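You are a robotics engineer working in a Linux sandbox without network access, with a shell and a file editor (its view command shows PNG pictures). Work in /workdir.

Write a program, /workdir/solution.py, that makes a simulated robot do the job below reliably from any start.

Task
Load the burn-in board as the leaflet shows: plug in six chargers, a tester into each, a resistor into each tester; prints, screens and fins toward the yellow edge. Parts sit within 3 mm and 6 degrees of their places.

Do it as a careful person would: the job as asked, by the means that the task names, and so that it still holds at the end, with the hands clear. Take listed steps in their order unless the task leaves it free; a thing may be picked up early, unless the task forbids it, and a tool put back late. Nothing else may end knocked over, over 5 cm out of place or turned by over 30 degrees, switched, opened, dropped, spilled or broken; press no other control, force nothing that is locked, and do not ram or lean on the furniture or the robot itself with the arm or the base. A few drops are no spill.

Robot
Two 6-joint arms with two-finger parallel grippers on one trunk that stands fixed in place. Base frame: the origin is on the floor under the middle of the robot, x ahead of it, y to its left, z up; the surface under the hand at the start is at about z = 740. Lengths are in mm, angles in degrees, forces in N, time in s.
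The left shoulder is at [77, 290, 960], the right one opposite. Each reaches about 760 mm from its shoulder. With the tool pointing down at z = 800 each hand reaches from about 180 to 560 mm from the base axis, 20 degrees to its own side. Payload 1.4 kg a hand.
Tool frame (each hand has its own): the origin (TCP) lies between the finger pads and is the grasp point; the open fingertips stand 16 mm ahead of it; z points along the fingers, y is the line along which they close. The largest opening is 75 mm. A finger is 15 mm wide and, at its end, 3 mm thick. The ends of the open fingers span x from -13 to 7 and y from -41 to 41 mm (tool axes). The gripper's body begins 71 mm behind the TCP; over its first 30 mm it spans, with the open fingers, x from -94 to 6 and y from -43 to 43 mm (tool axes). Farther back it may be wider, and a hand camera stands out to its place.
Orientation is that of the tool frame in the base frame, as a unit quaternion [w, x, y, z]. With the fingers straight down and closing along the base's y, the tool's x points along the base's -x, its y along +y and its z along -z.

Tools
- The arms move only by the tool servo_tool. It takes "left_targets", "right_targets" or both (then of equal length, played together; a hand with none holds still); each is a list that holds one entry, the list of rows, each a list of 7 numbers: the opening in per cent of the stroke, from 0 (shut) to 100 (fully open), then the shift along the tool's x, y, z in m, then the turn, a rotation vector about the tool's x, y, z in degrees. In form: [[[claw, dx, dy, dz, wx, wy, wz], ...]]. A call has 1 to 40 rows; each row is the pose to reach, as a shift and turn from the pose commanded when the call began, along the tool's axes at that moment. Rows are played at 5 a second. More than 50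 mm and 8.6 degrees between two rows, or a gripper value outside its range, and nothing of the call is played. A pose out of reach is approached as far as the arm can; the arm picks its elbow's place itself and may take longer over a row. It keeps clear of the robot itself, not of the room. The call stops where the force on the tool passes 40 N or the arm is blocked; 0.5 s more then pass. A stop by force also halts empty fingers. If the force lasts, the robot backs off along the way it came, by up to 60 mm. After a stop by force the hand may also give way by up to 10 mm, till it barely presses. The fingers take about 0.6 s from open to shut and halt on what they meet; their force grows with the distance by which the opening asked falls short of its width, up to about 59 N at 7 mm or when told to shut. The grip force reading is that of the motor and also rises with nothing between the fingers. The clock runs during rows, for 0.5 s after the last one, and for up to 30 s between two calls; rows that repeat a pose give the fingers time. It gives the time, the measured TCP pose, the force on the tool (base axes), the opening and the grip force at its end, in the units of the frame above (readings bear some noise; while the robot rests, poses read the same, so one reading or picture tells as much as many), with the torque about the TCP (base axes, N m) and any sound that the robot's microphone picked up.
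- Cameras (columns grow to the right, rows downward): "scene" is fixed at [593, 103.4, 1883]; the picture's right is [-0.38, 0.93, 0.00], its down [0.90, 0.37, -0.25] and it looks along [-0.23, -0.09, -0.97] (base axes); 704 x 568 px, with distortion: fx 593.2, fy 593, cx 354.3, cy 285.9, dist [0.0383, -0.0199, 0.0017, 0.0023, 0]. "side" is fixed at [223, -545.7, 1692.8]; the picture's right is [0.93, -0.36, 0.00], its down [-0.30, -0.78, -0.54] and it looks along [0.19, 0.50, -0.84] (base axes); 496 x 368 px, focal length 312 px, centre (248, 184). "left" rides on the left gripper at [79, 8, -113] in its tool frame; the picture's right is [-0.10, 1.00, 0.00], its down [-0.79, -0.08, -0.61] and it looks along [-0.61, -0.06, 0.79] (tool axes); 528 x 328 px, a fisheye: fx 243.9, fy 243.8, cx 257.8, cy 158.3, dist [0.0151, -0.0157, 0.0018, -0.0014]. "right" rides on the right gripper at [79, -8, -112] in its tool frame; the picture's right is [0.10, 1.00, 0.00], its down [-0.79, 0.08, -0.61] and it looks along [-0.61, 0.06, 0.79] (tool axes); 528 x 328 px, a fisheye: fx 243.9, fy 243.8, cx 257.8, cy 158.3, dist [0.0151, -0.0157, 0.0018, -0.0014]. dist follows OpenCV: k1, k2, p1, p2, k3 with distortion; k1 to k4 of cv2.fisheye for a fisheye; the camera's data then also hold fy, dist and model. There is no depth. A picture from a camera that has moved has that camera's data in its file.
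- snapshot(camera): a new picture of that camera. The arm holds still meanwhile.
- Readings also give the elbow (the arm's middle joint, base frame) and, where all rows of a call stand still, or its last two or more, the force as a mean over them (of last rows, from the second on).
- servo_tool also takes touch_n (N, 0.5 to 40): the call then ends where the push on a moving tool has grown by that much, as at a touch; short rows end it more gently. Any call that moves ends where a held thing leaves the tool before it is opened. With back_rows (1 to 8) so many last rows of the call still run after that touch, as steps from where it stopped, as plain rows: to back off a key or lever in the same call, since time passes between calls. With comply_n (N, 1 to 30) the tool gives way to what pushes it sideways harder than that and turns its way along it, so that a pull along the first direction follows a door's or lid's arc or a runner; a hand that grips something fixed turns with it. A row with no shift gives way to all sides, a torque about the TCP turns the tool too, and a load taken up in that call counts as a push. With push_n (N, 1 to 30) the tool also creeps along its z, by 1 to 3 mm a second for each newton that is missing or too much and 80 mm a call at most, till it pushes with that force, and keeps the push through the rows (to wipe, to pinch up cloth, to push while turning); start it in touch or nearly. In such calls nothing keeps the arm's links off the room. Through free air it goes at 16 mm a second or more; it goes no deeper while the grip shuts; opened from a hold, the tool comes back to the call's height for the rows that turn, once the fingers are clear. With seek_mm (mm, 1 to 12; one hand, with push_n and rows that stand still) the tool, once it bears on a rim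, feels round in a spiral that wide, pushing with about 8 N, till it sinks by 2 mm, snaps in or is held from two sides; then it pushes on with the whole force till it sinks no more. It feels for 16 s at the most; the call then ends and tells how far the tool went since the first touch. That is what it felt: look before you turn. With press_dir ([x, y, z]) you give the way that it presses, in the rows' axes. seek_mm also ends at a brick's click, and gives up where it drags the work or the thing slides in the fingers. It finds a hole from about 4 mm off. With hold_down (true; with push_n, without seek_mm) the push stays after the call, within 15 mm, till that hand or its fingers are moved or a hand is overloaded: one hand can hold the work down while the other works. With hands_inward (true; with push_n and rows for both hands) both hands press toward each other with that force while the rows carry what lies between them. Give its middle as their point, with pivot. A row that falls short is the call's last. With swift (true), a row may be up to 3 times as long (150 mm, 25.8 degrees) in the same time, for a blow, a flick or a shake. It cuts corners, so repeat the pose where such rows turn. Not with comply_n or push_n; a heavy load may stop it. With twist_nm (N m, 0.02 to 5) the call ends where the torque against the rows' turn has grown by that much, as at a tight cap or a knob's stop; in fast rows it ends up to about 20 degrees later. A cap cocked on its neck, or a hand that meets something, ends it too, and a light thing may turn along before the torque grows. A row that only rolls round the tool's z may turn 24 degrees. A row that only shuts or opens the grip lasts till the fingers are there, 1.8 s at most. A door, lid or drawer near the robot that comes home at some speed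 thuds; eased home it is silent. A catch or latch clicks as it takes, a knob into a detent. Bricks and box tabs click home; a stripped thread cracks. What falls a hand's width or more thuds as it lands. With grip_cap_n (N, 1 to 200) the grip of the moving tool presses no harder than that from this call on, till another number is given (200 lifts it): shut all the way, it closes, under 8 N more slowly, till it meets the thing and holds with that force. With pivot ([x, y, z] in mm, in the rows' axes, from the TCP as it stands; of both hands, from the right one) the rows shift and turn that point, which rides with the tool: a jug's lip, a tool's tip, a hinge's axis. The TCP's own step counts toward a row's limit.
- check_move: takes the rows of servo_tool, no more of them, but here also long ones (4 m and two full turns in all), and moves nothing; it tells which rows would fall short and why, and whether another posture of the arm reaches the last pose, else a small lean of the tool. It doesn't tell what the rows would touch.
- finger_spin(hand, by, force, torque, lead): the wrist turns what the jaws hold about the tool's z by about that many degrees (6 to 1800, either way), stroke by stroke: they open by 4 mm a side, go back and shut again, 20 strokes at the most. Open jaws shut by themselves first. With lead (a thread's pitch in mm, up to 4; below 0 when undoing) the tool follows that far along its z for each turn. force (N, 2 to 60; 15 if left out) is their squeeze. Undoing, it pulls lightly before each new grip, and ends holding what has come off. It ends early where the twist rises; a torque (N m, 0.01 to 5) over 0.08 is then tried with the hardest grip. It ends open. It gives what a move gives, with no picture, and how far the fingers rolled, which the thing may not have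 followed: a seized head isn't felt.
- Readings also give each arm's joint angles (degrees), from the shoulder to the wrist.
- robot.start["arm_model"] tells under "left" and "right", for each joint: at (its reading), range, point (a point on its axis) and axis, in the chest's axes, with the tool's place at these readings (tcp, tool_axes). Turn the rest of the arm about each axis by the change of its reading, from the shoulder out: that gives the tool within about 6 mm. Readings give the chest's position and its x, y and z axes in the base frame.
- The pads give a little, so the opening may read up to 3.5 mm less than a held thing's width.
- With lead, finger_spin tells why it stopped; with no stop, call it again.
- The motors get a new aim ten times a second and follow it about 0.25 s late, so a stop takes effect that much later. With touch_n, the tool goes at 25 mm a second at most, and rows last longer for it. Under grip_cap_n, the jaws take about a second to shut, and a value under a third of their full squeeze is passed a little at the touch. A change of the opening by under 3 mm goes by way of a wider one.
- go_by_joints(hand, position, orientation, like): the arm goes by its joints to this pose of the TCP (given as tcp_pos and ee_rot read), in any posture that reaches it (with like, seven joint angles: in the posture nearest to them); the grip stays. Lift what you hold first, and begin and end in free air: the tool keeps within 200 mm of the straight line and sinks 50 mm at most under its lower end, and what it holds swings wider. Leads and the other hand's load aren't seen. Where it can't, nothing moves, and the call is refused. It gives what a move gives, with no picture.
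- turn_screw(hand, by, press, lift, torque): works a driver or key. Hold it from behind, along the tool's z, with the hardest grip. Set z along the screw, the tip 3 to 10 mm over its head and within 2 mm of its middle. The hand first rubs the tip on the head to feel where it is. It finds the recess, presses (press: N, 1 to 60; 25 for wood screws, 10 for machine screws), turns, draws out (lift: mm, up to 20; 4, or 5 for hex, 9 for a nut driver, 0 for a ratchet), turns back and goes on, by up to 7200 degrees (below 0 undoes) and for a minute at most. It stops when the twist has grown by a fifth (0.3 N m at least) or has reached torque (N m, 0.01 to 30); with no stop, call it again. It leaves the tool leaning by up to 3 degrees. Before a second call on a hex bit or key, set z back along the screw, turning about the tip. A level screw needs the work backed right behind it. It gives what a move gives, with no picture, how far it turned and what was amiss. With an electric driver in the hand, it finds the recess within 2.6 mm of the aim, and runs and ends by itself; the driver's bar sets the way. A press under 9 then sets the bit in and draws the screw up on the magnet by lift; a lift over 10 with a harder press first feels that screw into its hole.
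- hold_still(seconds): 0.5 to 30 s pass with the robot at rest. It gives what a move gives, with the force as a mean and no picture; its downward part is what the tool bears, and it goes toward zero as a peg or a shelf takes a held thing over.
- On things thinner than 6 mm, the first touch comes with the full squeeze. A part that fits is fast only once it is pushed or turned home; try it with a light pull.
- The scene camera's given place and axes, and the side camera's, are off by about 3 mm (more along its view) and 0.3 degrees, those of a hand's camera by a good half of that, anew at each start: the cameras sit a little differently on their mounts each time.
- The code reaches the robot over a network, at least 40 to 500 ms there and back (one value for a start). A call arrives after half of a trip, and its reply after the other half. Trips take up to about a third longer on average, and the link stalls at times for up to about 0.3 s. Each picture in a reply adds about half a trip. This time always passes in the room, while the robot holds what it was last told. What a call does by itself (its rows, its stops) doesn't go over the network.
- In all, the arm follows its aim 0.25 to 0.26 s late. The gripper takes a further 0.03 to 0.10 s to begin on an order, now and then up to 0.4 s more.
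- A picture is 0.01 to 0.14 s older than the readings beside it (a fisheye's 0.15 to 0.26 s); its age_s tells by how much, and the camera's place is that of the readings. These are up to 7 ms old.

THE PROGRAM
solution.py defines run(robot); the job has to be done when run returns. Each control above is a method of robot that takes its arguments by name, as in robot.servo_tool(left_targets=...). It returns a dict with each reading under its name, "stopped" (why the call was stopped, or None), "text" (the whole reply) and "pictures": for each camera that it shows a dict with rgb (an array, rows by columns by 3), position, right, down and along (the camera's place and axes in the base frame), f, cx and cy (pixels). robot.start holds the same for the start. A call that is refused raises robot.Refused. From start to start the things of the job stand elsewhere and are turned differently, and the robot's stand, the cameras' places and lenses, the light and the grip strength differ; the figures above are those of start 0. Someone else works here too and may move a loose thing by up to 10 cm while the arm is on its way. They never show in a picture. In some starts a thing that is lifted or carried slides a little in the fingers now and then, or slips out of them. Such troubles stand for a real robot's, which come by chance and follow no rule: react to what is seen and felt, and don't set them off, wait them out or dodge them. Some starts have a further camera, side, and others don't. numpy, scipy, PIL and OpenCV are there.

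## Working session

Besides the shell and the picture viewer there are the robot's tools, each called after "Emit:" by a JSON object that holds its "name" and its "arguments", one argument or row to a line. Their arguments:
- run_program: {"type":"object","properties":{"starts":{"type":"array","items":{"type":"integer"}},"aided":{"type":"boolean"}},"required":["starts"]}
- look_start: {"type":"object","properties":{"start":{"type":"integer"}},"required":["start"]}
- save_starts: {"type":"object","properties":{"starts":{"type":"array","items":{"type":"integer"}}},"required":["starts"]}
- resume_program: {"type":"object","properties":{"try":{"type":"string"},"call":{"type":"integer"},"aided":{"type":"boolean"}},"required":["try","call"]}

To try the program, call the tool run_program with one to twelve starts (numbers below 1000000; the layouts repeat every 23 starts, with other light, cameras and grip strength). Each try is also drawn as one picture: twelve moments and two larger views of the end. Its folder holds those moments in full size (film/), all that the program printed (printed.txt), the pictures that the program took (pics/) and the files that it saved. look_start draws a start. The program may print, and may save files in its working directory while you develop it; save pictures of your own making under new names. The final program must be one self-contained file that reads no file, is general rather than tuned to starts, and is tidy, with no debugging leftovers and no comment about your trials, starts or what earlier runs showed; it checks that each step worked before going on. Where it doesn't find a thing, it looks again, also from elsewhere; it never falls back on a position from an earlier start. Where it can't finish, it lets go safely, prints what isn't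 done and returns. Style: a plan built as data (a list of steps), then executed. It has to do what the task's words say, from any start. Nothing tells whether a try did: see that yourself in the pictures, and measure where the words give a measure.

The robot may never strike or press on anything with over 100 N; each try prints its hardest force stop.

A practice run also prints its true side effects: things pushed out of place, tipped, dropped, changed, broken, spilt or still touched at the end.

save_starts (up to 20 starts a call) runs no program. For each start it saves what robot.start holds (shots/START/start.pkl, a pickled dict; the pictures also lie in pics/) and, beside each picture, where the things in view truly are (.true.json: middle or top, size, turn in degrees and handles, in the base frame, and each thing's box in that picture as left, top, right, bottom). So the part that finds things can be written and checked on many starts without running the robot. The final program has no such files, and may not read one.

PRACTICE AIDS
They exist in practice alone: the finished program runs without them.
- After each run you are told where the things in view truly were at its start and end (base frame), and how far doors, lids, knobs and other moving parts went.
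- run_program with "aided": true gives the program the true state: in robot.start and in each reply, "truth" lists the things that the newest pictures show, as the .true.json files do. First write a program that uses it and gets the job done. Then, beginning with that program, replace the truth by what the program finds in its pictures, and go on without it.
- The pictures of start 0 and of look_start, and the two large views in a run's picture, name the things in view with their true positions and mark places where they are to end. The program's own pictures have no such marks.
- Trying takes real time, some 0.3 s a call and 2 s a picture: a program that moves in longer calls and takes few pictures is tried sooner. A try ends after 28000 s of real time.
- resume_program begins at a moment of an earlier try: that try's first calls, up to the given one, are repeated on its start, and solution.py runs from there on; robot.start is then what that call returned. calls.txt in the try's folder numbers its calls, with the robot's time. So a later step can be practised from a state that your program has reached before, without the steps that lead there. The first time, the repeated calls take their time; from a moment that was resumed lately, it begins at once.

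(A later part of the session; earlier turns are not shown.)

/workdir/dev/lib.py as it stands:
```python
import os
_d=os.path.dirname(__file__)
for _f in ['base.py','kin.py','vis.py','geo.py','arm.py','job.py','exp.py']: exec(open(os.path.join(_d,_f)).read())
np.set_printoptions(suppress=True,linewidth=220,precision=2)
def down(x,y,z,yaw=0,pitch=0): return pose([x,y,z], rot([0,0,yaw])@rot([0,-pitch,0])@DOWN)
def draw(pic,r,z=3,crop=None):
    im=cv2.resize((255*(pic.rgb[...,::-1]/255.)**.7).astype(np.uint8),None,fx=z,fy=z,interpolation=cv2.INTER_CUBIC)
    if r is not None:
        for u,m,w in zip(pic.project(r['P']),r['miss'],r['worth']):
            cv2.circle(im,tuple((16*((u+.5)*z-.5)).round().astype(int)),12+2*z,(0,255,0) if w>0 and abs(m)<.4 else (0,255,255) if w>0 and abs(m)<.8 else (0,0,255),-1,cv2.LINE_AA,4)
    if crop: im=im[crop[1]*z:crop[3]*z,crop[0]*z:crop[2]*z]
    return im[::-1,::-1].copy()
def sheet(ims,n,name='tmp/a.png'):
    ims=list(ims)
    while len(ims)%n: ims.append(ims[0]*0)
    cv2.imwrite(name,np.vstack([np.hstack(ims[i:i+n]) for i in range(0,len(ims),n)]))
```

```bash
cd /workdir && cat dev/job.py dev/exp.py dev/full.py dev/v.py dev/c.py
```

```text
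def grasp(kind, pitch):
    """The tool's pose in a part's frame: pitched forward, the fingers on its two sides."""
    return pose(KINDS[kind].hold, rot([0, -pitch, 0]) @ DOWN)


def outline(opening):
    """Points on the fingers, the gripper's body and the camera, in the tool's frame."""
    w = opening / 2
    lines = [((2, w + 3, 15), (6, w + 8, -11)), ((6, w + 8, -11), (8, w + 29, -58)), ((8, w + 29, -58), (-60, w + 22, -68)),
             ((2, w, 15), (-62, w, -68)), ((8, w + 29, -68), (10, 0, -68)), ((8, 45, -70), (8, 45, -100)), ((8, 0, -125), (90, 0, -125)),
             ((89, 20, -105), (89, 0, -105)), ((89, 20, -105), (105, 20, -126)), ((-94, 45, -71), (8, 45, -71))]
    points = np.vstack([np.linspace(a, b, 8) for a, b in lines])
    return np.vstack([points, points * [1, -1, 1]])


def clearance(points, items):
    gap = points[:, 2].min() - TABLE_Z
    for shape, T in items:
        outside = abs(apply(inv(T), points) - shape.centre) - shape.half
        gap = min(gap, (np.linalg.norm(outside.clip(0), axis=1) + outside.max(1).clip(None, 0)).min())
    return gap


class Job:
    def __init__(self, robot):
        self.robot, self.world = robot, World()
        self.arms = {hand: Arm(robot, hand, self.world) for hand in SIDE}

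    def rest(self, arm):
        return pose([270, 450 * SIDE[arm.hand], 980], rot([0, -15, 0]) @ DOWN)

    def survey(self, names):
        pic = Picture(self.robot.snapshot(camera='scene')['pictures']['scene'])
        for name in names:
            self.world.stations[name], cost = find_on_table(pic, self.world.items(name))
            TRACE('found', name, untwist(self.world.stations[name])[[0, 1, 5]], cost)
            for arm in self.arms.values():
                arm.calibration.forget(name)

    def prepare(self):
        for arm in self.arms.values():
            arm.jump(self.rest(arm))
            arm.find_fingers()
        self.survey(SLOTS)

    def strain(self, arm, part, T, pitch):
        """How awkward it is to hold the part at this pose with this pitch: 0 is easy, over 1 is too much."""
        tool, worst = T @ grasp(part.kind, pitch), 0
        for height in (0, 40):
            q = arm.calibration.joints(up(height) @ tool)
            if q is None:
                return 9
            worst = max(worst, ((-25 - q[2]) / 35) ** 3, 1.3 - np.minimum(q - QLO, QHI - q).min() / 20)
        others = [(SHAPES[name], frame) for name, frame in self.world.stations.items()]
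        others += [(SHAPES[p.kind], self.world.stations[p.station] @ p.seat) for p in self.world.parts if p.station and p is not part]
        points = outline(part.spec.opening)
        return max(worst, 1.1 - clearance(apply(tool, points[points[:, 2] < -30]), others) / 15)

    def best_pitch(self, arm, part, *places):
        poses = [self.world.stations[station] @ seat(part.kind, station, slot) for station, slot in places]
        return min((max(self.strain(arm, part, T, pitch) for T in poses) + ((pitch - 30) / 40) ** 2, pitch) for pitch in range(15, 64, 3))

    def plan(self):
        steps, start = [], [(part.station, part.slot) for part in self.world.parts]
        arms = list(self.arms.values())
        for kind, spec in KINDS.items():
            side = np.sign(self.world.stations[spec.tray][1, 3])
            for socket in range(6)[::-1 if side > 0 else 1]:
                goal = 'board', socket
                waiting = [part for part in self.world.parts if part.kind == kind and part.station == spec.tray]
                front = min(part.seat[0, 3] for part in waiting)
                waiting = [part for part in waiting if part.seat[0, 3] == front and (kind != 'tester' or part.slot == socket)]
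                routes = []
                for part in waiting:
                    source = part.station, part.slot
                    for arm, other in (arms, arms[::-1]):
                        if self.best_pitch(arm, part, source)[0] > 3:
                            continue
                        routes.append((self.best_pitch(arm, part, source, goal)[0], part, [(arm, goal, True)]))
                        shelf = {'charger': 'board', 'resistor': 'testers', 'tester': 'testers'}[kind]
                        for slot in set(range(6)) - {p.slot for p in self.world.on(shelf)}:
                            via = shelf, slot
                            if via != goal:
                                cost = max(self.best_pitch(arm, part, source, via)[0], self.best_pitch(other, part, via, goal)[0])
                                routes.append((max(cost + 0.1, 0.6 + 0.1 * cost), part, [(arm, via, False), (other, goal, True)]))
                cost, part, legs = min(routes, key=lambda route: route[0])
                for arm, place, home in legs:
                    steps.append((arm.hand, self.world.parts.index(part), place, home, self.best_pitch(arm, part, (part.station, part.slot), place)))
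                    part.stand(*place)
        for part, place in zip(self.world.parts, start):
            part.stand(*place)
        return steps

    def gate(self, arm, T):
        """The pose at travelling height from which a working pose is approached."""
        tallest = max(TABLE_Z + part.seat[2, 3] + part.spec.height for part in self.world.parts if part.station)
        below = arm.held.spec.hold[2] + arm.held.spec.plug if arm.held else 25
        rise = max(tallest + below + 30 - T[2, 3], 0)
        return pose([*(-0.5 * rise * unit(T[:2, 2])), rise]) @ T

    def travel(self, arm, goal):
        return arm.move(self.gate(arm, arm.tool), goal)

    def park(self, arm):
        if np.linalg.norm((arm.command - self.rest(arm))[:3, 3]) > 60:
            self.travel(arm, self.rest(arm))

    def pick(self, arm, part, pitch):
        station = part.station

        def goal(height=0):
            return up(height) @ arm.frame(station) @ part.pose @ grasp(part.kind, pitch)

        def miss():
            return untwist(inv(arm.frame(station) @ part.pose @ pose(part.spec.hold)) @ arm.tool @ inv(grasp(part.kind, pitch)) @ pose(part.spec.hold))

        arm.opening = part.spec.opening
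        self.travel(arm, self.gate(arm, goal(60)))
        if arm.look(station):
            raise Lost(station)
        arm.move(goal(38))
        if arm.look(station):
            raise Lost(station)
        TRACE('at', arm, 'above', miss())
        arm.nudge(np.zeros(3), goal()[:3, 3], [0, 0, 1], 2.5)
        arm.move(goal(), step=12)
        arm.look(station)
        TRACE('at', arm, 'down', miss())
        if abs(miss()[2]) > 3.5:
            arm.move(goal())
        arm.nudge(np.zeros(3), goal()[:3, 3], [0, 0, 1], 0.9)
        arm.fingers(0)
        arm.look(station)
        TRACE('at', arm, 'shut', miss())
        if not -5 < arm.width - part.spec.width < 2:
            raise Trouble(f'the fingers did not shut on the {part.kind}')
        arm.grip = arm.load = inv(arm.tool) @ arm.frame(station) @ part.pose
        arm.held, part.station = part, None
        arm.move(up(part.spec.plug + 25) @ arm.tool, step=9)

    def plug(self, arm, station, slot, home):
        part = arm.held
        tip = np.array([0, 0, -part.spec.plug])

        def goal():
            below = [p for p in self.world.on(station) if p.slot == slot]
            return arm.frame(station) @ (below[-1].pose @ up(below[-1].spec.height) if below else seat(part.kind, station, slot))

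        def hover(gap):
            return goal() @ up(part.spec.plug + gap) @ inv(arm.load)

        def miss():
            return untwist(inv(goal()) @ arm.tool @ arm.load @ pose(tip))

        self.travel(arm, self.gate(arm, hover(35)))
        arm.look(station)
        arm.move(hover(22))
        arm.look(station)
        for aim in (0, 0, 0.8, -0.8, 0, 1.5, -1.5, 0):
            for _ in range(5):
                off = miss()
                if not 1.5 < off[2] < 11 or np.linalg.norm(off[:2]) > 8 or abs(off[3:]).max() > 2.5:
                    arm.move(hover(6), step=6)
                way = arm.levers(apply(arm.load, tip))[:, 1]
                target = apply(goal(), [aim, 0, 0])
                arm.nudge(apply(arm.load, tip), target, way, 0.3)
                arm.look(station)
                gap = apply(arm.tool @ arm.load, tip) - target
                TRACE('at', arm, 'hover', np.r_[(gap - way * gap[2] / way[2])[:2], miss()[2:]])
                if np.linalg.norm(gap - way * gap[2] / way[2]) < 0.6:
                    break
            snapped = arm.press(5, max(gap[2], 0) + 2)
            arm.look(station)
            TRACE('at', arm, 'landed', miss())
            if miss()[2] < -1.5 and np.linalg.norm(miss()[:2]) < 2:
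                break
            arm.move(hover(8), step=6)
        else:
            raise Trouble(f'the {part.kind} does not enter')
        for force in (14, 21, 25, 28) if home else ():
            if snapped:
                break
            snapped = arm.press(force)
            TRACE('at', arm, f'press {force}', miss())
        arm.play([fk(arm.hand, arm.q)])
        arm.look(station)
        TRACE('at', arm, 'seated', miss() - np.r_[tip, 0, 0, 0])
        proud = miss()[2] + part.spec.plug
        arm.fingers(part.spec.opening - 2)
        part.stand(station, slot)
        arm.held = None
        if proud > 1.5:
            part.seat = part.seat @ up(proud)
        arm.move(up(42) @ arm.tool, step=12)
        arm.look(station)
        TRACE('play', part.play)

    def transfer(self, hand, index, place, home, _):
        arm, part = self.arms[hand], self.world.parts[index]
        for other in self.arms.values():
            if other is not arm:
                self.park(other)
        for attempt in range(3):
            try:
                cost, pitch = self.best_pitch(arm, part, (part.station, part.slot), place)
                TRACE('pitch', pitch, round(cost, 2))
                self.pick(arm, part, pitch)
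                break
            except Lost:
                TRACE('LOST')
                self.park(arm)
                self.survey([part.station])
        self.plug(arm, *place, home)

import copy, time
np.set_printoptions(suppress=True,linewidth=220,precision=2)
LOG=[]; LOOKS=[]; QUIET=[0]
class Spy:
    def __init__(s, robot): s.r=robot; s.start=robot.start; s.Refused=robot.Refused; s.n=0
    def __getattr__(s, name):
        def f(**kw):
            r=getattr(s.r,name)(**kw); s.n+=1
            LOG.append((s.n,name,kw,{k:v for k,v in r.items() if k!='pictures'})); return r
        return f
def freeze(a):
    d={k:v for k,v in a.__dict__.items() if k not in('robot','world','calibration','held')}
    d['reply']={k:v for k,v in a.reply.items() if k!='pictures'}
    return copy.deepcopy(dict(d=d,cal=a.calibration.__dict__,held=a.world.parts.index(a.held) if a.held else None,stations=a.world.stations,
        parts=[{k:v for k,v in p.__dict__.items() if k!='spec'} for p in a.world.parts]))
def thaw(s,robot=None,world=None):
    a=Arm.__new__(Arm); s=copy.deepcopy(s); a.__dict__.update(s['d']); a.robot=robot
    a.calibration=Calibration(a.hand); a.calibration.__dict__.update(s['cal'])
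    a.world=world or World(); a.world.stations=s['stations']
    for p,d in zip(a.world.parts,s['parts']): p.__dict__.update(d)
    a.held=None if s['held'] is None else a.world.parts[s['held']]
    return a
def TRACE(what,*a):
    if what=='look':
        arm,pic,station,tool,fit,widen,share=a
        LOOKS.append(dict(n=arm.robot.n,state=freeze(arm),pic=pic.data,station=station,tool=tool,x=fit and fit['x'],share=share))
        if not QUIET[0] or share<.6: print(f'  #{arm.robot.n} look',arm.hand[0],station,'w',widen,'share %.2f'%share,fit and untwist(inv(inv(arm.frame(station))@arm.tool)@tool@twist(fit['x'][:6])).round(1),fit and (fit['good']/np.maximum(fit['count'],1)).round(1))
    elif what=='load':
        if not QUIET[0]: print('    load %.2f'%globals()['share'](a[0]),a[0]['x'].round(1))
    elif what=='at': print(f'#{a[0].robot.n}',a[1],np.round(a[2],1),'F',a[0].force,'w',a[0].width,a[0].reply.get('heard',''))
    elif what=='step': checkpoint('s%d'%a[0].robot.n,list(a[0].arms.values()),job={k:v for k,v in a[0].__dict__.items() if k not in('robot','arms','world')}); print('STEP',*a[1:])
    else: print(what,*a)
def checkpoint(name,arms,**extra):
    pickle.dump(dict(arms=[freeze(a) for a in arms],extra=extra),open(name+'.ck','wb')); print('CHECKPOINT',name,'call',arms[0].robot.n)
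def restore(path,robot):
    d=pickle.load(open('/workdir/runs/'+path+'.ck','rb')); w=World(); arms=[thaw(s,robot,w) for s in d['arms']]
    for a in arms: a.reply=robot.start if a.hand+'_tcp_pos' in robot.start else a.reply
    return arms
def run(robot):
    try: main(Spy(robot))
    finally: pickle.dump((LOG,LOOKS), open('log.pkl','wb'))
def main(robot):
    job=Job(robot); job.prepare(); steps=job.plan()
    for k,s in enumerate(steps):
        job.todo=steps[k:]; TRACE('step',job,k,s); job.transfer(*s)
    for a in job.arms.values(): job.park(a)
    print('ALL DONE'+' '*2500)
# usage: v.py run n1 n2 ... [z=3] [c=x0,y0,x1,y1] [cols=3] [raw=1]
from lib import *
import sys,glob
o=dict(a.split('=') for a in sys.argv[2:] if '=' in a); ns=[int(a) for a in sys.argv[2:] if '=' not in a]
_,LK=pickle.load(open(glob.glob(f'runs/{sys.argv[1]}*/log.pkl')[0],'rb')); ims=[]
for n in ns:
    l=[l for l in LK if l['n']<=n][-1]; a=thaw(l['state']); pic=Picture(l['pic'])
    r=None if 'raw' in o else a.fit(pic,l['station'],l['tool'],(6,3,1.5))
    im=draw(pic,r,int(o.get('z',3)),eval(o.get('c','190,40,340,210'))); cv2.putText(im,str(l['n']),(5,20),0,.7,(255,255,255),2); ims.append(im)
sheet(ims,int(o.get('cols',3)))
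# usage: c.py run from to : readings per call
from lib import *
import sys,glob
LOG,_=pickle.load(open(glob.glob(f'runs/{sys.argv[1]}*/log.pkl')[0],'rb')); last={}
for n,name,kw,r in LOG:
    if name!='servo_tool': continue
    h='left' if 'left_targets' in kw else 'right'; T=read_pose(r,h); q=read_q(r,h); rows=np.array(kw[h+'_targets'][0])
    if int(sys.argv[2])<=n<=int(sys.argv[3]) and h in last: print(n,h[0],len(rows),'q',q,'dp',(T-last[h])[:3,3],'F',r[h+'_ft_force'],'r0-rN',(rows[0]-rows[-1])[4:],r['stopped'] or '')
    last[h]=T
```

View /workdir/start0/pics/000_scene.png

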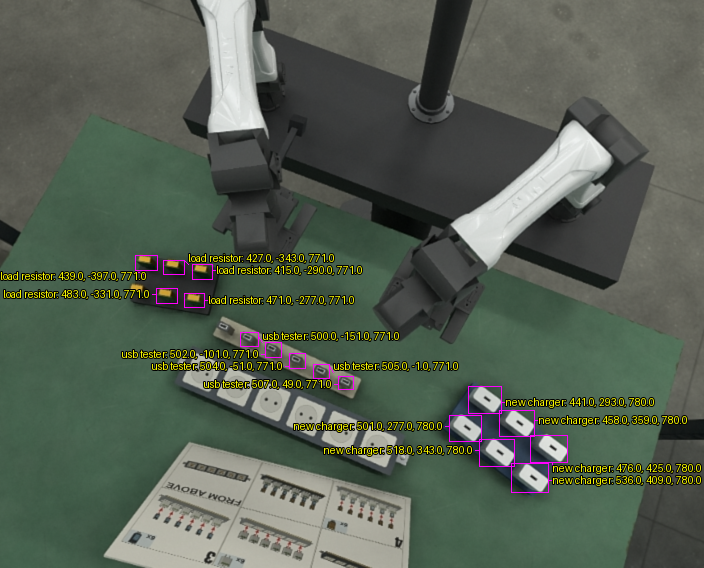

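```bash
cd /workdir && ls runs/011_start0 | head -50; wc runs/011_start0/printed.txt; head -150 runs/011_start0/printed.txt | cut -c1-200; cat dev/lib.py
```

```text
calls.txt
film
film.png
log.pkl
pics
printed.txt
s38.ck
s5.ck
s93.ck
solution.py
  319  3845 21091 runs/011_start0/printed.txt
fingers (array([ 0.2,  1. , -2.4, -0.1,  0. ,  0.1]), array([76]), array([80]))
fingers (array([-0. ,  1.7,  2. , -0.2,  0. ,  0.1]), array([73]), array([80]))
found board [592. -28.   1.] 0.29572067
found chargers [488. 352. -15.] 0.25214803
found testers [504. -76.  -2.] 0.34753352
found resistors [ 456. -336.   13.] 0.3316093
CHECKPOINT s5 call 5
STEP 0 ('left', 0, ('board', 2), False, (np.float64(0.12407251421846452), 42))
pitch 42 0.12
  #7 look l chargers w 1 share 0.97 [ 2.6 -1.7 10.1  3.9  1.7  5.5] [0.8 1.  1.  1.  1.  0.9 1. ]
  #9 look l chargers w 0 share 0.94 [-0.7 -0.8  0.4 -0.2  0.3  0. ] [0.9 0.9 1.  1.  1.  0.8 0.9]
#9 above [-0.9  0.9 38.6 -0.   0.1  0.1] F [-0.6  2.7  3.6] w 58.9 
  #11 look l chargers w 0 share 0.89 [-0.7 -0.4  0.3  0.1  0.   0.1] [1.  0.9 1.  0.9 0.8 0.6 0.7]
#11 down [ 0.1  1.2  1.9 -0.1  0.2 -0. ] F [0.  1.5 4.4] w 58.9 
  #15 look l chargers w 0 share 0.87 [ 0.4 -1.4  0.7  0.1  0.1 -0. ] [1.  0.9 0.9 0.9 0.8 0.7 0.7]
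#15 shut [ 0.2  0.   1.8 -0.6  0.2 -0.3] F [-0.8 -0.3  0.7] w 45.5 
  #18 look l board w 1 share 0.98 [-9.6 17.5  6.3 -2.1  1.9  2.8] [1.]
slid? 0.5822784810126582 0.5605095541401274 [-0.85  0.13 -0.62 -0.63 -5.85  0.02]
slid? 0.5822784810126582 0.5477707006369427 [-0.72  0.08 -0.88 -0.47 -6.05  0.21]
    load 0.58 [-0.   0.   0.1 -0.   0.2  0. ]
  #20 look l board w 0 share 0.99 [-2.3  2.3  1.5 -0.1 -0.4 -0.2] [1.]
    load 0.65 [ 0.1  0.   0.1 -0.   0.5  0. ]
  #27 look l board w 0 share 0.99 [ 1.9 -0.5  0.2 -0.   0.1  0.2] [1.]
    load 0.62 [ 0.1  0.   0.   0.   0.4 -0. ]
#27 hover [-0.7 -0.2  3.2 -0.6  0.1 -0.5] F [ 1.6 -0.3 -0.6] w 45.5 
  #30 look l board w 0 share 0.98 [-0.1  0.1 -0.1 -0.1  0.1 -0. ] [1.]
    load 0.64 [0.  0.  0.  0.  0.3 0. ]
#30 hover [ 0.  -0.1  3.5 -0.5 -0.2 -0.4] F [-0.2  0.7 -1.3] w 45.5 
  #32 look l board w 0 share 0.98 [-2.7 -0.1 -2.1  0.2 -0.3  0. ] [1.]
    load 0.65 [ 0.1  0.   0.  -0.   0.5  0. ]
#32 landed [-0.6  0.3 -6.1 -0.   0.6 -0.3] F [-2.3  1.2  7.1] w 45.5 
  #34 look l board w 0 share 0.98 [ 2.6  0.2  1.6 -0.1  0.2  0. ] [1.]
    load 0.66 [ 0.1  0.  -0.   0.   0.4  0. ]
#34 seated [-0.4  0.3 13.3 -0.1  0.4 -0.3] F [-0.7  0.5  0.7] w 45.5 
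  #38 look l board w 0 share 0.89 [2.1 0.1 2.2 0.  0.2 0. ] [1.  0.6]
play [-0.04  0.19 -0.01 -0.34  0.33  0.  ]
CHECKPOINT s38 call 38
STEP 1 ('right', 0, ('board', 5), True, (np.float64(0.15372360631069173), 45))
pitch 45 0.15
  #41 look r board w 1 share 0.96 [-1.4 -3.2  6.3  1.5  1.2  4.5] [1.  0.9]
  #43 look r board w 0 share 0.72 [ 2.8 -0.3  2.2 -0.3  0.2  0. ] [1.  0.2]
LOST
found board [592. -28.  -1.] 0.27286327
pitch 45 0.16
  #47 look r board w 1 share 0.93 [-3.   1.7  2.   1.9 -0.1  1.6] [1.  0.8]
  #49 look r board w 0 share 0.88 [ 0.1  3.4 -1.3 -0.2 -0.   0.1] [1.  0.6]
#49 above [-2.4  0.5 34.1 -0.   0.3  0.1] F [0.1 1.1 2.6] w 58.9 
  #51 look r board w 0 share 0.89 [-0.4  0.4 -0.3 -0.   0.1 -0. ] [1.  0.6]
#51 down [-0.6  2.2 -1.8 -0.1  0.6 -0. ] F [1.1 3.2 3. ] w 58.9 
  #57 look r board w 0 share 0.91 [ 0.6 -1.   1.2  0.1  0.1  0.1] [1.  0.7]
#57 shut [ 0.1  0.3 -1.8 -2.3  0.2 -1.2] F [-0.3  0.2  0.2] w 45.8 
  #60 look r board w 1 share 0.97 [-0.4  0.1  0.5 -0.1  0.4  0.8] [1.]
    load 0.82 [-0.1  0.2  0.1  0.  -0.  -0.1]
  #62 look r board w 0 share 0.97 [-2.4  1.1 -1.5  0.1 -0.3  0.1] [1.]
    load 0.87 [-0.1  0.2  0.1  0.  -0.1 -0.1]
  #74 look r board w 0 share 0.96 [ 0.7 -0.8  0.6 -0.1  0.1 -0.1] [1.]
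    load 0.86 [-0.   0.2  0.1  0.1 -0.2 -0.3]
#74 hover [-1.  -0.5  6.8 -0.4 -0.2  0. ] F [2.9 0.2 1.1] w 45.6 
  #80 look r board w 0 share 0.97 [ 0.1  0.5 -0.2 -0.1  0.  -0.1] [1.]
    load 0.87 [-0.   0.2  0.1  0.1 -0.3 -0.4]
#80 hover [-0.2  0.7  7.  -0.2 -0.5  0.3] F [-2.1 -1.2  0. ] w 45.6 
  #82 look r board w 0 share 0.97 [-0.1 -0.4 -0.1  0.1 -0.1 -0. ] [1.]
    load 0.86 [-0.   0.2  0.1  0.2 -0.3 -0.4]
#82 hover [ 0.  -0.4  7.2 -0.4 -0.5  0. ] F [-1.3  0.2 -0.8] w 45.6 
  #84 look r board w 0 share 0.98 [-2.4 -0.3 -1.1  0.1 -0.3  0.1] [1.]
    load 0.72 [ 0.   0.1  0.1  0.2 -0.1 -0.3]
#84 landed [-0.3  0.1 -5.2 -0.5  0.6  0. ] F [-1.5 -1.   6.3] w 45.6 
#85 press 14 [ -1.6   0.3 -14.4  -0.5   0.8   0.2] F [ 3.2  1.5 11.4] w 45.6 
#86 press 21 [ -4.4   0.3 -20.4  -0.6   1.2   0.5] F [-3.3  0.3 20.9] w 45.6 
STOP stopped in row 4 (right hand): the arm was blocked; the commanded pose is now the measured one
#87 press 25 [  0.    0.2 -17.8  -0.6  -0.2   0.4] F [-2.7 -0.3  3.1] w 45.6 snap
  #89 look r board w 0 share 0.97 [ 1.4  0.1  0.4 -0.   0.2 -0.1] [1.]
    load 0.89 [ 0.2  0.2  0.   0.3  0.8 -0.4]
#89 seated [-1.4  0.   1.  -0.8  0.9  0.4] F [-2.1 -0.5  3.6] w 45.6 
  #93 look r board w 0 share 0.90 [ 1.6  0.3  1.5 -0.1  0.3 -0. ] [1.  0.8]
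play [ 0.18  0.18  0.16 -1.04  0.84 -0.2 ]
CHECKPOINT s93 call 93
STEP 2 ('left', 1, ('board', 2), False, (np.float64(0.12407251421846452), 42))
pitch 39 0.1
  #96 look l chargers w 1 share 0.99 [ 2.2  1.4  0.8 -0.2 -0.1  0.3] [0.8 1.  1.  1.  1.  1. ]
  #98 look l chargers w 0 share 0.94 [ 0.  -0.1  0.  -0.   0.4  0.1] [0.9 0.9 1.  1.  1.  0.8]
#98 above [ 0.1  5.6 38.1  0.5 -0.2  0.5] F [0.  1.  2.5] w 59.5 
  #105 look l chargers w 0 share 0.87 [-0.6 -0.7 -0.2  0.3  0.  -0. ] [1.  0.8 1.  0.9 0.8 0.4]
#105 down [ 0.1  6.7  1.5  0.6 -0.1  0.4] F [-0.9  2.6  4.1] w 59.5 
  #118 look l chargers w 0 share 0.87 [-0.2 -3.2  1.5 -0.   0.1 -0. ] [1.  0.8 1.  0.9 0.7 0.7]
#118 shut [ 1.6  0.4  5.  -2.1 -3.  -1.9] F [-1.1 -1.   0.7] w 45.9 
  #121 look l board w 1 share 0.97 [-7.   0.1  5.7  0.7 -0.2  1. ] [1. 1.]
    load 0.61 [ 0.   0.  -0.2 -0.1 -0.4 -0. ]
  #123 look l board w 0 share 0.97 [-0.1 -1.7 -0.6  0.2 -0.   0.2] [1.  0.9]
slid? 0.5284090909090909 0.5314285714285715 [ 0.1   0.04  0.02  0.03  0.43 -0.09]
slid? 0.5284090909090909 0.5314285714285715 [ 0.09  0.04  0.03 -0.01  0.41 -0.14]
    load 0.53 [ 0.1  0.   0.   0.1  0.4 -0.1]
  #135 look l board w 0 share 0.97 [ 0.5 -0.8 -0.2  0.   0.3 -0.1] [1.  0.9]
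slid? 0.5113636363636364 0.4971751412429379 [ 0.02  0.01  0.22  0.25  0.77 -0.08]
slid? 0.5113636363636364 0.5142857142857142 [ 0.06  0.03  0.13  0.09  0.76 -0.2 ]
    load 0.51 [ 0.1  0.  -0.   0.2  0.5 -0.1]
#135 hover [ 5.   7.4 -0.1 -2.3  2.  -1.5] F [-6.3  2.3  1.1] w 45.8 
  #147 look l board w 0 share 0.97 [ 0.2 -0.2  0.2  0.   0.1  0.1] [1.  0.9]
slid? 0.5314285714285715 0.5371428571428571 [ 0.13  0.04 -0.17  0.24  0.19 -0.27]
slid? 0.5314285714285715 0.5485714285714286 [ 0.2   0.02 -0.35  0.39  0.03 -0.2 ]
    load 0.53 [ 0.1  0.  -0.1  0.2  0.3 -0.2]
#147 hover [ 9.4 15.8 -0.1 -1.8  1.6 -0.8] F [-4.7  2.3  1.2] w 45.8 
  #159 look l board w 0 share 0.97 [-0.5  0.1 -0.2  0.  -0.  -0. ] [1.  0.9]
slid? 0.5485714285714286 0.5485714285714286 [ 0.14  0.01 -0.09  0.53  0.43 -0.03]
slid? 0.5485714285714286 0.5485714285714286 [ 0.11 -0.02 -0.03  0.68  0.49  0.05]
    load 0.55 [ 0.1  0.  -0.   0.3  0.4 -0.1]
#159 hover [ 7.2 16.1 -0.1 -1.5  2.4 -1.8] F [-10.2   4.5  -0.9] w 45.6 
  #171 look l board w 0 share 0.97 [ 0.  -0.4 -0.   0.1 -0.  -0. ] [1.  0.9]
slid? 0.5142857142857142 0.5085714285714286 [ 0.17  0.02 -0.16  0.75  0.39 -0.01]
slid? 0.5142857142857142 0.52 [ 0.24  0.02 -0.36  0.75  0.2  -0.01]
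    load 0.51 [ 0.1  0.  -0.1  0.5  0.4 -0.2]
#171 hover [ 7.3 12.8 -0.2 -1.6  1.9 -1.6] F [-7.9  4.2  0.1] w 45.6 
  #183 look l board w 0 share 0.97 [ 0.3  0.5 -0.  -0.1  0.   0. ] [1.  0.9]
slid? 0.5085714285714286 0.5085714285714286 [ 0.23  0.03 -0.3   0.81  0.27  0.01]
slid? 0.5085714285714286 0.5534591194968553 [ 0.31  0.05 -0.54  0.76 -0.04 -0.  ]
    load 0.51 [ 0.1  0.  -0.1  0.5  0.4 -0.2]
#183 hover [ 7.9 14.  -0.1 -1.8  2.1 -2.3] F [-2.2  0.4  0.5] w 45.6 
  #185 look l board w 0 share 0.98 [-2.8 -0.2 -2.7  0.  -0.3 -0. ] [1.  0.9]
slid? 0.5142857142857142 0.54375 [ 0.1   0.08 -0.08  0.55  0.4  -0.15]
slid? 0.5142857142857142 0.5257142857142857 [ 0.32  0.04 -0.56  0.5  -0.01 -0.25]
    load 0.51 [ 0.1  0.  -0.1  0.5  0.4 -0.2]
#185 landed [ 8.9 14.4 -0.2 -1.7  2.1 -2.4] F [-3.8 -0.1 10.4] w 45.6 
  #198 look l board w 0 share 0.98 [ 2.7 -0.1  2.7  0.1  0.2  0.1] [1.  0.9]
slid? 0.5485714285714286 0.5962732919254659 [ 0.05  0.14 -0.07  0.54  0.26 -0.35]
slid? 0.5485714285714286 0.5657142857142857 [ 0.07  0.13 -0.19  0.45  0.   -0.48]
    load 0.55 [ 0.   0.1 -0.   0.5  0.2 -0.4]
#198 hover [ 9.9 12.3 -0.1 -2.1  1.2 -0.6] F [-5.9  2.   1.6] w 45.6 
  #210 look l board w 0 share 0.97 [-0.1 -0.1 -0.1  0.1  0.1 -0. ] [1.  0.9]
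slid? 0.5371428571428571 0.5314285714285715 [ 0.2   0.07 -0.29  0.91  0.33 -0.04]
slid? 0.5371428571428571 0.5257142857142857 [ 0.22  0.04 -0.34  0.97  0.3  -0.01]
    load 0.54 [ 0.1  0.1 -0.1  0.6  0.4 -0.2]
#210 hover [ 7.1 14.1 -0.1 -2.   2.4 -1.9] F [-8.   3.1  1.3] w 45.6 
  #222 look l board w 0 share 0.97 [ 0.1 -0.3 -0.1 -0.2  0.1 -0. ] [1.  0.9]
slid? 0.5257142857142857 0.5314285714285715 [ 0.12  0.04 -0.09  1.06  0.53  0.02]
slid? 0.5257142857142857 0.5314285714285715 [ 0.13  0.06 -0.11  0.83  0.49 -0.15]
    load 0.53 [ 0.1  0.1 -0.1  0.6  0.5 -0.2]
#222 hover [ 7.9 14.9 -0.1 -1.7  2.  -1.2] F [-7.7  2.8  1.2] w 45.6 
  #234 look l board w 0 share 0.96 [-0.1  0.1 -0.   0.  -0.  -0. ] [1.  0.8]
slid? 0.5257142857142857 0.5142857142857142 [ 0.18  0.16 -0.36  0.71  0.07 -0.38]
slid? 0.5257142857142857 0.52 [ 0.23  0.13 -0.48  0.85 -0.03 -0.31]
    load 0.53 [ 0.1  0.1 -0.1  0.5  0.3 -0.4]
#234 hover [ 8.7 16.5 -0.1 -1.5  1.8 -0.7] F [-10.9   4.6  -1.1] w 45.6 
  #246 look l board w 0 share 0.97 [-0.1  0.   0.1  0.1  0.1  0. ] [1.  0.9]
slid? 0.5257142857142857 0.5257142857142857 [ 0.14  0.11 -0.17  0.98  0.44 -0.14]
slid? 0.5257142857142857 0.5314285714285715 [ 0.16  0.12 -0.22  0.86  0.38 -0.23]
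    load 0.53 [ 0.1  0.1 -0.1  0.6  0.5 -0.3]
#246 hover [ 7.6 15.8 -0.1 -1.8  2.3 -1.6] F [-7.7  2.5  1.2] w 45.6 
  #248 look l board w 0 share 0.97 [-3.  -0.2 -2.6  0.  -0.3 -0.1] [1.  0.9]
slid? 0.5314285714285715 0.5257142857142857 [ 0.21  0.09 -0.33  1.06  0.29 -0.08]
slid? 0.5314285714285715 0.559748427672956 [ 0.09  0.08 -0.09  1.    0.45 -0.08]
import os
_d=os.path.dirname(__file__)
for _f in ['base.py','kin.py','vis.py','geo.py','arm.py','job.py','exp.py']: exec(open(os.path.join(_d,_f)).read())
np.set_printoptions(suppress=True,linewidth=220,precision=2)
def down(x,y,z,yaw=0,pitch=0): return pose([x,y,z], rot([0,0,yaw])@rot([0,-pitch,0])@DOWN)
def draw(pic,r,z=3,crop=None):
    im=cv2.resize((255*(pic.rgb[...,::-1]/255.)**.7).astype(np.uint8),None,fx=z,fy=z,interpolation=cv2.INTER_CUBIC)
    if r is not None:
        for u,m,w in zip(pic.project(r['P']),r['miss'],r['worth']):
            cv2.circle(im,tuple((16*((u+.5)*z-.5)).round().astype(int)),12+2*z,(0,255,0) if w>0 and abs(m)<.4 else (0,255,255) if w>0 and abs(m)<.8 else (0,0,255),-1,cv2.LINE_AA,4)
    if crop: im=im[crop[1]*z:crop[3]*z,crop[0]*z:crop[2]*z]
    return im[::-1,::-1].copy()
def sheet(ims,n,name='tmp/a.png'):
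    ims=list(ims)
    while len(ims)%n: ims.append(ims[0]*0)
    cv2.imwrite(name,np.vstack([np.hstack(ims[i:i+n]) for i in range(0,len(ims),n)]))
```

```bash
cd /workdir && for f in e4 e5 e6 e7 plot f6 f7 f8; do echo "--- $f"; cat dev/$f.py; done; python3 dev/c.py 011_start0 94 135
```

```text
--- e4
def main(robot):
    L,R=setup(robot); w=L.world; a=L
    part=w.parts[2]; pick(L,part,35)
    checkpoint('c1',[L,R])
    S=seat('charger','board',1); g=lambda h: a.frame('board')@S@up(h)
    a.move(up(900-a.tool[2,3])@a.tool,g(90)@inv(a.load)); a.look('board'); say(a,'over',g(0))
    for h in (45,30,28,26):
        a.move(g(h)@inv(a.load)); a.look('board'); say(a,h,g(0))
    checkpoint('c2',[L,R])
    for h in (18,12,6,0,-6):
        a.move(g(h)@inv(a.load),step=4); a.look('board'); say(a,h,g(0))
--- e5
def main(robot):
    L,R=restore('007_start0/c2',robot); w=L.world; a=L; QUIET[0]=1
    S=seat('charger','board',1); g=lambda h: a.frame('board')@S@up(h)
    for h in (18,0,-12,-24,-36):
        a.move(g(h)@inv(a.load),step=4); a.look('board'); say(a,h,g(0)); print(a.reply['text'].split('chest axes')[1][60:],[l for l in a.reply['text'].split('\n') if 'sound' in l or 'click' in l])
    a.play([fk(a.hand,a.q)]); a.fingers(62); a.held.stand('board',1); part=a.held; a.held=None; a.look('board'); print(part.play)
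    a.move(up(60)@a.tool,step=15); a.look('board'); print(part.play)
    pick(L,w.parts[6],35)
    S=seat('tester','board',1)
    a.move(up(930-a.tool[2,3])@a.tool,g(50)@inv(a.load)); a.look('board'); say(a,'over',g(0))
    a.move(g(25)@inv(a.load)); a.look('board'); say(a,'over',g(0))
    checkpoint('t1',[L,R])
    for k in range(10):
        for h in (16,14,6,0):
            a.move(g(h)@inv(a.load),step=4); a.look('board'); say(a,h,g(0))
        print(a.slide)
        a.move(g(28)@inv(a.load),step=6); a.look('board')
--- e6
def extra(a): return [l for l in a.reply['text'].split('\n') if not l.startswith(('left_','right_','chest','time','left joints','right joints'))]
def main(robot):
    L,R=restore('007_start0/c2',robot); w=L.world; a=L; QUIET[0]=1; SLIDE[:]=[.3,.1,.3,.3,.5,.3]
    S=seat('charger','board',1); g=lambda h: a.frame('board')@S@up(h)
    for h in (18,0,-12):
        a.move(g(h)@inv(a.load),step=4); a.look('board'); say(a,h,g(0)); print(extra(a))
    K=np.array([80,80,80,20,20,20.])
    for F in (10,15,20,25,30,35,40,45):
        q=a.q; J=fk(a.hand,q,True)[1]; d=np.degrees(J[:3].T@[0,0,-F]/1000/K)
        a.play(between(a.command,fk(a.hand,q+d),5,2)+[fk(a.hand,q+d)]*2); a.look('board'); say(a,F,g(0)); print(extra(a),a.reply['left_wrist_torque'],'tau',J.T@np.r_[a.force/1000,a.reply['left_wrist_torque']])
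    for k in range(2):
        a.play([a.command]*20,push_n=30,press_dir=(a.command[:3,:3].T@[0,0,-1]).tolist()); a.look('board'); say(a,'push',g(0)); print(extra(a))
    a.play([a.command]*3); a.look('board'); say(a,'rest',g(0)); print(extra(a))
--- e7
def main(robot):
    w=World(); L,R=Arm(robot,'left',w),Arm(robot,'right',w)
    for a in (L,R): a.jump(down(270,450*SIDE[a.hand],980,0,15))
    rng=np.random.default_rng(0); I=np.eye(6); out=[]
    for a in (L,R):
      a.move(down(560,200*SIDE[a.hand],920,0,35))
      for j,(lo,hi) in enumerate([(.3,1.1),(1.5,3.4),(.8,2.4),(1.2,3.4),(1.2,3.2)]):
        for t in range(36):
            q=a.q; amp=rng.uniform(lo,hi)*rng.choice([-1,1]); T,J=fk(a.hand,q,True)
            a.play([fk(a.hand,q+I[j]*amp),T,T])
            d=read_pose(a.reply,a.hand)[:3,3]-T[:3,3]; u=unit(J[:3,j])
            out.append((SIDE[a.hand],j,amp,d@u,np.linalg.norm(d-u*(d@u))))
      a.move(down(270,450*SIDE[a.hand],980,0,15))
    np.save('out.npy',out)
--- plot
import cv2,numpy as np
def plot(sets,xr,yr,title='',size=(280,280),grid=(1,1)):
    im=np.full((size[1],size[0],3),255,np.uint8)
    f=lambda x,y:(int((x-xr[0])/(xr[1]-xr[0])*size[0]),int((yr[1]-y)/(yr[1]-yr[0])*size[1]))
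    for x in np.arange(np.ceil(xr[0]/grid[0]),xr[1]/grid[0])*grid[0]: cv2.line(im,f(x,yr[0]),f(x,yr[1]),(120,)*3 if x==0 else (225,)*3)
    for y in np.arange(np.ceil(yr[0]/grid[1]),yr[1]/grid[1])*grid[1]: cv2.line(im,f(xr[0],y),f(xr[1],y),(120,)*3 if y==0 else (225,)*3)
    for (X,Y),c in zip(sets,[(0,0,220),(200,0,0),(0,150,0),(0,140,230),(150,0,150),(0,0,0)]):
        for x,y in zip(X,Y): cv2.circle(im,f(x,y),2,c,-1)
    cv2.putText(im,title,(4,14),0,.45,(0,0,0)); cv2.rectangle(im,(0,0),(size[0]-1,size[1]-1),(0,0,0)); return im
--- f6
from lib import *
import glob
A=[];B=[]
for run in ('007','008','009'):
    LOG,LK=pickle.load(open(glob.glob(f'runs/{run}*/log.pkl')[0],'rb'))
    for l in LK:
        if run=='009' and l['n']>14: break
        a=thaw(l['state']); q=a.q; J=fk('left',q,True)[1]
        A.append(ik('left',a.command)-q); B.append(-J.T@np.r_[a.force/1000,a.reply['left_wrist_torque']])
A=np.array(A);B=np.array(B)
for j in range(6):
    c=np.polyfit(A[:,j],B[:,j],1); print(j+1,c,'Nm/rad',np.degrees(c[0]),np.std(B[:,j]-np.polyval(c,A[:,j])))
print(np.c_[A,B][-12:])
print(LOG[10][3].keys())
--- f7
from lib import *
from plot import plot
import glob
ims=[]
for f in sorted(glob.glob('runs/01[01]*/out.npy')):
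    o=np.load(f)
    for j in range(5): ims.append(plot([o[(o[:,0]==s)&(o[:,1]==j)][:,2:4].T for s in (1,-1)],(-3.5,3.5),(-8,8),f'j{j+1}',(280,400)))
    print(np.percentile(o[:,4],[50,90,99]))
sheet(ims,5)
--- f8
from lib import *
ims=[]
for s in range(33):
    r=pickle.load(open(f'shots/{s}/start.pkl','rb'))
    for c in ('scene',):
      pic=Picture(r['pictures'][c])
      for h in SIDE:
        T=inv(pic.pose)@read_pose(r,h); C=inv(pic.pose)@cam_pose(r['pictures'][h]); m=apply(T,[20,0,-90])
        if not pic.inside(m[None],70)[0]: continue
        v=unit(inv(T)[:3,3]); u0,v0=pic.project(m); g=np.stack(np.meshgrid(u0+np.arange(-85,85,.5),v0+np.arange(-85,85,.5)),-1)[:340,:340]
        im=np.clip(255*(sample(pic.rgb,g)[...,::-1]/200)**.7,0,255).astype(np.uint8).copy()
        f=lambda P: tuple(((pic.project(P)-g[0,0])*2).astype(int))
        for P in (T[:3,3],C[:3,3]): cv2.circle(im,f(P),3,(0,0,255),-1)
        for k in range(3): cv2.line(im,f(C[:3,3]),f(apply(C,np.eye(3)[k]*20)),[(0,0,255),(0,255,0),(255,0,0)][k])
        ims.append((-abs(v[1]),s,im))
ims.sort(key=lambda x:x[0]); sheet([i[2] for i in ims[:8]],4)
94 r 15 q [-35.5  -6.3  19.4  64.3   9.1 -41.4] dp [-307.3 -250.7  133.2] F [-1.5, 3.2, -4.4] r0-rN [  6.62 -26.03   0.04] 
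95 l 9 q [ 15.5   5.7  36.5   8.3 -15.7  17.4] dp [172.6 -79.8 -91.9] F [-0.9, 0.9, 4.3] r0-rN [-12.83  23.92 -11.93] 
97 l 3 q [ 14.4  13.4  38.9  -2.2 -15.7  16. ] dp [ 12.7  -5.3 -42.1] F [0.0, 1.0, 2.5] r0-rN [-0.74 -0.11  0.25] 
99 l 3 q [ 14.8  13.4  38.9  -2.1 -16.2  16.1] dp [-0.3  1.1  0.2] F [-2.2, -0.4, 0.9] r0-rN [ 4.62  1.89 -1.01] 
100 l 3 q [ 14.9  13.4  38.8  -2.1 -16.7  16.2] dp [ 0.3 -0.6  0.1] F [-2.9, -2.4, 0.6] r0-rN [ 5.05  2.   -1.1 ] 
101 l 3 q [ 14.9  13.4  38.8  -1.6 -17.   16.2] dp [-1.9 -1.4 -0.4] F [-2.5, -1.7, 0.4] r0-rN [ 5.37  2.33 -1.27] 
102 l 3 q [ 15.   13.4  38.8  -1.5 -17.7  16.2] dp [ 0.2 -1.1  0.2] F [-0.1, -0.4, -0.4] r0-rN [ 4.5  -1.31 -0.02] 
103 l 3 q [ 15.   13.4  38.8  -1.5 -18.2  16.2] dp [ 0.  -1.1  0.4] F [-0.8, -1.5, 1.1] r0-rN [ 4.64 -1.35  0.  ] 
104 l 5 q [ 14.6  19.6  41.6 -11.1 -15.3  16. ] dp [  1.8   5.  -37.4] F [-0.9, 2.6, 4.1] r0-rN [ 1.   -0.49 -0.32] 
106 l 3 q [ 14.9  19.5  41.5 -10.6 -15.9  16.1] dp [-1.3  1.  -0.1] F [-1.0, -1.4, 1.6] r0-rN [ 5.86  2.44 -1.22] 
107 l 3 q [ 15.   19.5  41.5 -10.5 -16.2  16.1] dp [ 0.2 -0.6  0.2] F [-2.2, -2.3, 0.0] r0-rN [ 5.99  1.94 -1.18] 
108 l 3 q [ 15.2  19.5  41.5 -10.  -16.7  16.2] dp [-1.9 -0.6 -0.9] F [-1.4, -1.4, 1.1] r0-rN [ 6.09  2.27 -1.32] 
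109 l 3 q [ 15.2  19.5  41.5 -10.  -17.2  16.2] dp [-0.1 -0.7  0.3] F [-1.7, -2.0, 0.7] r0-rN [ 5.01 -1.46 -0.02] 
110 l 3 q [ 15.3  19.6  41.5 -11.  -17.8  16.2] dp [ 3.7 -0.5  2.4] F [-2.7, -1.5, 0.8] r0-rN [ 4.13 -4.48  1.12] 
111 l 3 q [ 15.7  19.6  41.4 -10.4 -18.5  16.3] dp [-1.7  0.4 -0.6] F [-1.2, -0.8, 1.1] r0-rN [ 6.27  2.86 -1.6 ] 
112 l 3 q [ 16.   19.6  41.4  -9.8 -19.3  16.3] dp [-2.4 -0.6 -0.7] F [-2.2, -0.3, 1.6] r0-rN [ 6.08  2.17 -1.47] 
113 l 3 q [ 16.2  19.6  41.4 -10.8 -20.   16.4] dp [4.  0.2 2.6] F [-1.8, -3.1, -0.1] r0-rN [ 4.13 -4.44  1.2 ] 
114 l 3 q [ 16.3  19.6  41.3  -9.6 -20.5  16.4] dp [-4.1 -1.7 -2.1] F [-1.9, -1.5, 0.3] r0-rN [ 6.25  2.76 -1.77] 
115 l 3 q [ 16.4  19.6  41.3 -10.8 -20.9  16.4] dp [4.3 0.5 2.9] F [-0.6, -0.9, 0.6] r0-rN [ 4.16 -4.36  1.22] 
116 l 1 q [ 16.7  19.6  41.3 -10.8 -21.   16.4] dp [-0.4  1.6 -0.1] F [-3.0, -1.9, -0.2] r0-rN [0. 0. 0.] 
117 l 2 q [ 16.7  19.6  41.3 -10.8 -21.2  16.4] dp [ 0.2 -0.4  0.2] F [-1.1, -1.0, 0.7] r0-rN [-0.  0.  0.] 
119 l 6 q [ 16.5  13.2  37.9  -0.8 -20.7  16.2] dp [ 0.4  0.5 40. ] F [0.9, -0.8, -5.5] r0-rN [-0.11 -0.12  0.02] 
120 l 16 q [-34.   46.6 -28.1  28.8  20.9 -32.4] dp [ 120.6 -371.4   63.5] F [-12.5, 9.5, -3.4] r0-rN [ 7.51  1.81 12.74] 
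122 l 3 q [-33.2  53.2 -26.6  22.4  20.9 -33.3] dp [ 11.5   2.9 -62.7] F [0.2, -1.2, 2.0] r0-rN [-0.06 -0.23  0.89] 
124 l 3 q [-33.3  52.8 -24.1  18.3  21.1 -33.4] dp [ 2.3 -3.2 -3. ] F [11.1, -7.0, -0.7] r0-rN [-0.71  0.81  0.53] 
125 l 4 q [-33.   52.8 -23.5  17.8  20.7 -33.2] dp [ 0.8  3.  -2.3] F [-11.4, 6.0, -1.3] r0-rN [ 2.19  2.05 -0.41] 
126 l 3 q [-32.8  52.8 -23.6  17.9  20.2 -33.2] dp [0.5 0.7 0.1] F [-10.2, 4.9, -0.4] r0-rN [2.25 6.1  1.26] 
127 l 3 q [-32.6  52.8 -23.6  17.9  19.8 -33. ] dp [ 0.6  0.4 -0.2] F [-6.6, 3.5, 0.5] r0-rN [2.2  6.18 1.27] 
128 l 3 q [-32.4  52.8 -23.7  17.9  19.2 -33. ] dp [0.4 0.5 0.1] F [-8.4, 3.9, 0.9] r0-rN [2.15 6.26 1.26] 
129 l 3 q [-32.1  52.8 -23.8  18.1  18.5 -33. ] dp [0.8 0.6 0. ] F [-6.4, 2.6, 1.5] r0-rN [2.13 6.31 1.24] 
130 l 3 q [-31.9  52.8 -23.8  18.1  18.  -32.9] dp [ 0.4  0.5 -0.2] F [-8.7, 3.8, 0.5] r0-rN [2.06 6.43 1.23] 
131 l 3 q [-31.8  52.8 -23.8  18.1  17.7 -32.9] dp [0.3 0.4 0.4] F [-6.4, 3.0, 0.9] r0-rN [2.   6.51 1.23] 
132 l 3 q [-31.6  52.8 -23.9  18.1  17.2 -32.8] dp [0.5 0.5 0. ] F [-6.2, 3.5, 0.9] r0-rN [2.01 6.5  1.19] 
133 l 3 q [-31.4  52.8 -23.9  18.   16.7 -32.7] dp [0.6 0.2 0. ] F [-3.8, 1.8, 2.0] r0-rN [1.99 6.56 1.17] 
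134 l 3 q [-31.3  52.7 -23.9  18.   16.4 -32.7] dp [0.2 0.3 0. ] F [-6.3, 2.3, 1.1] r0-rN [1.9  6.69 1.17] 
```

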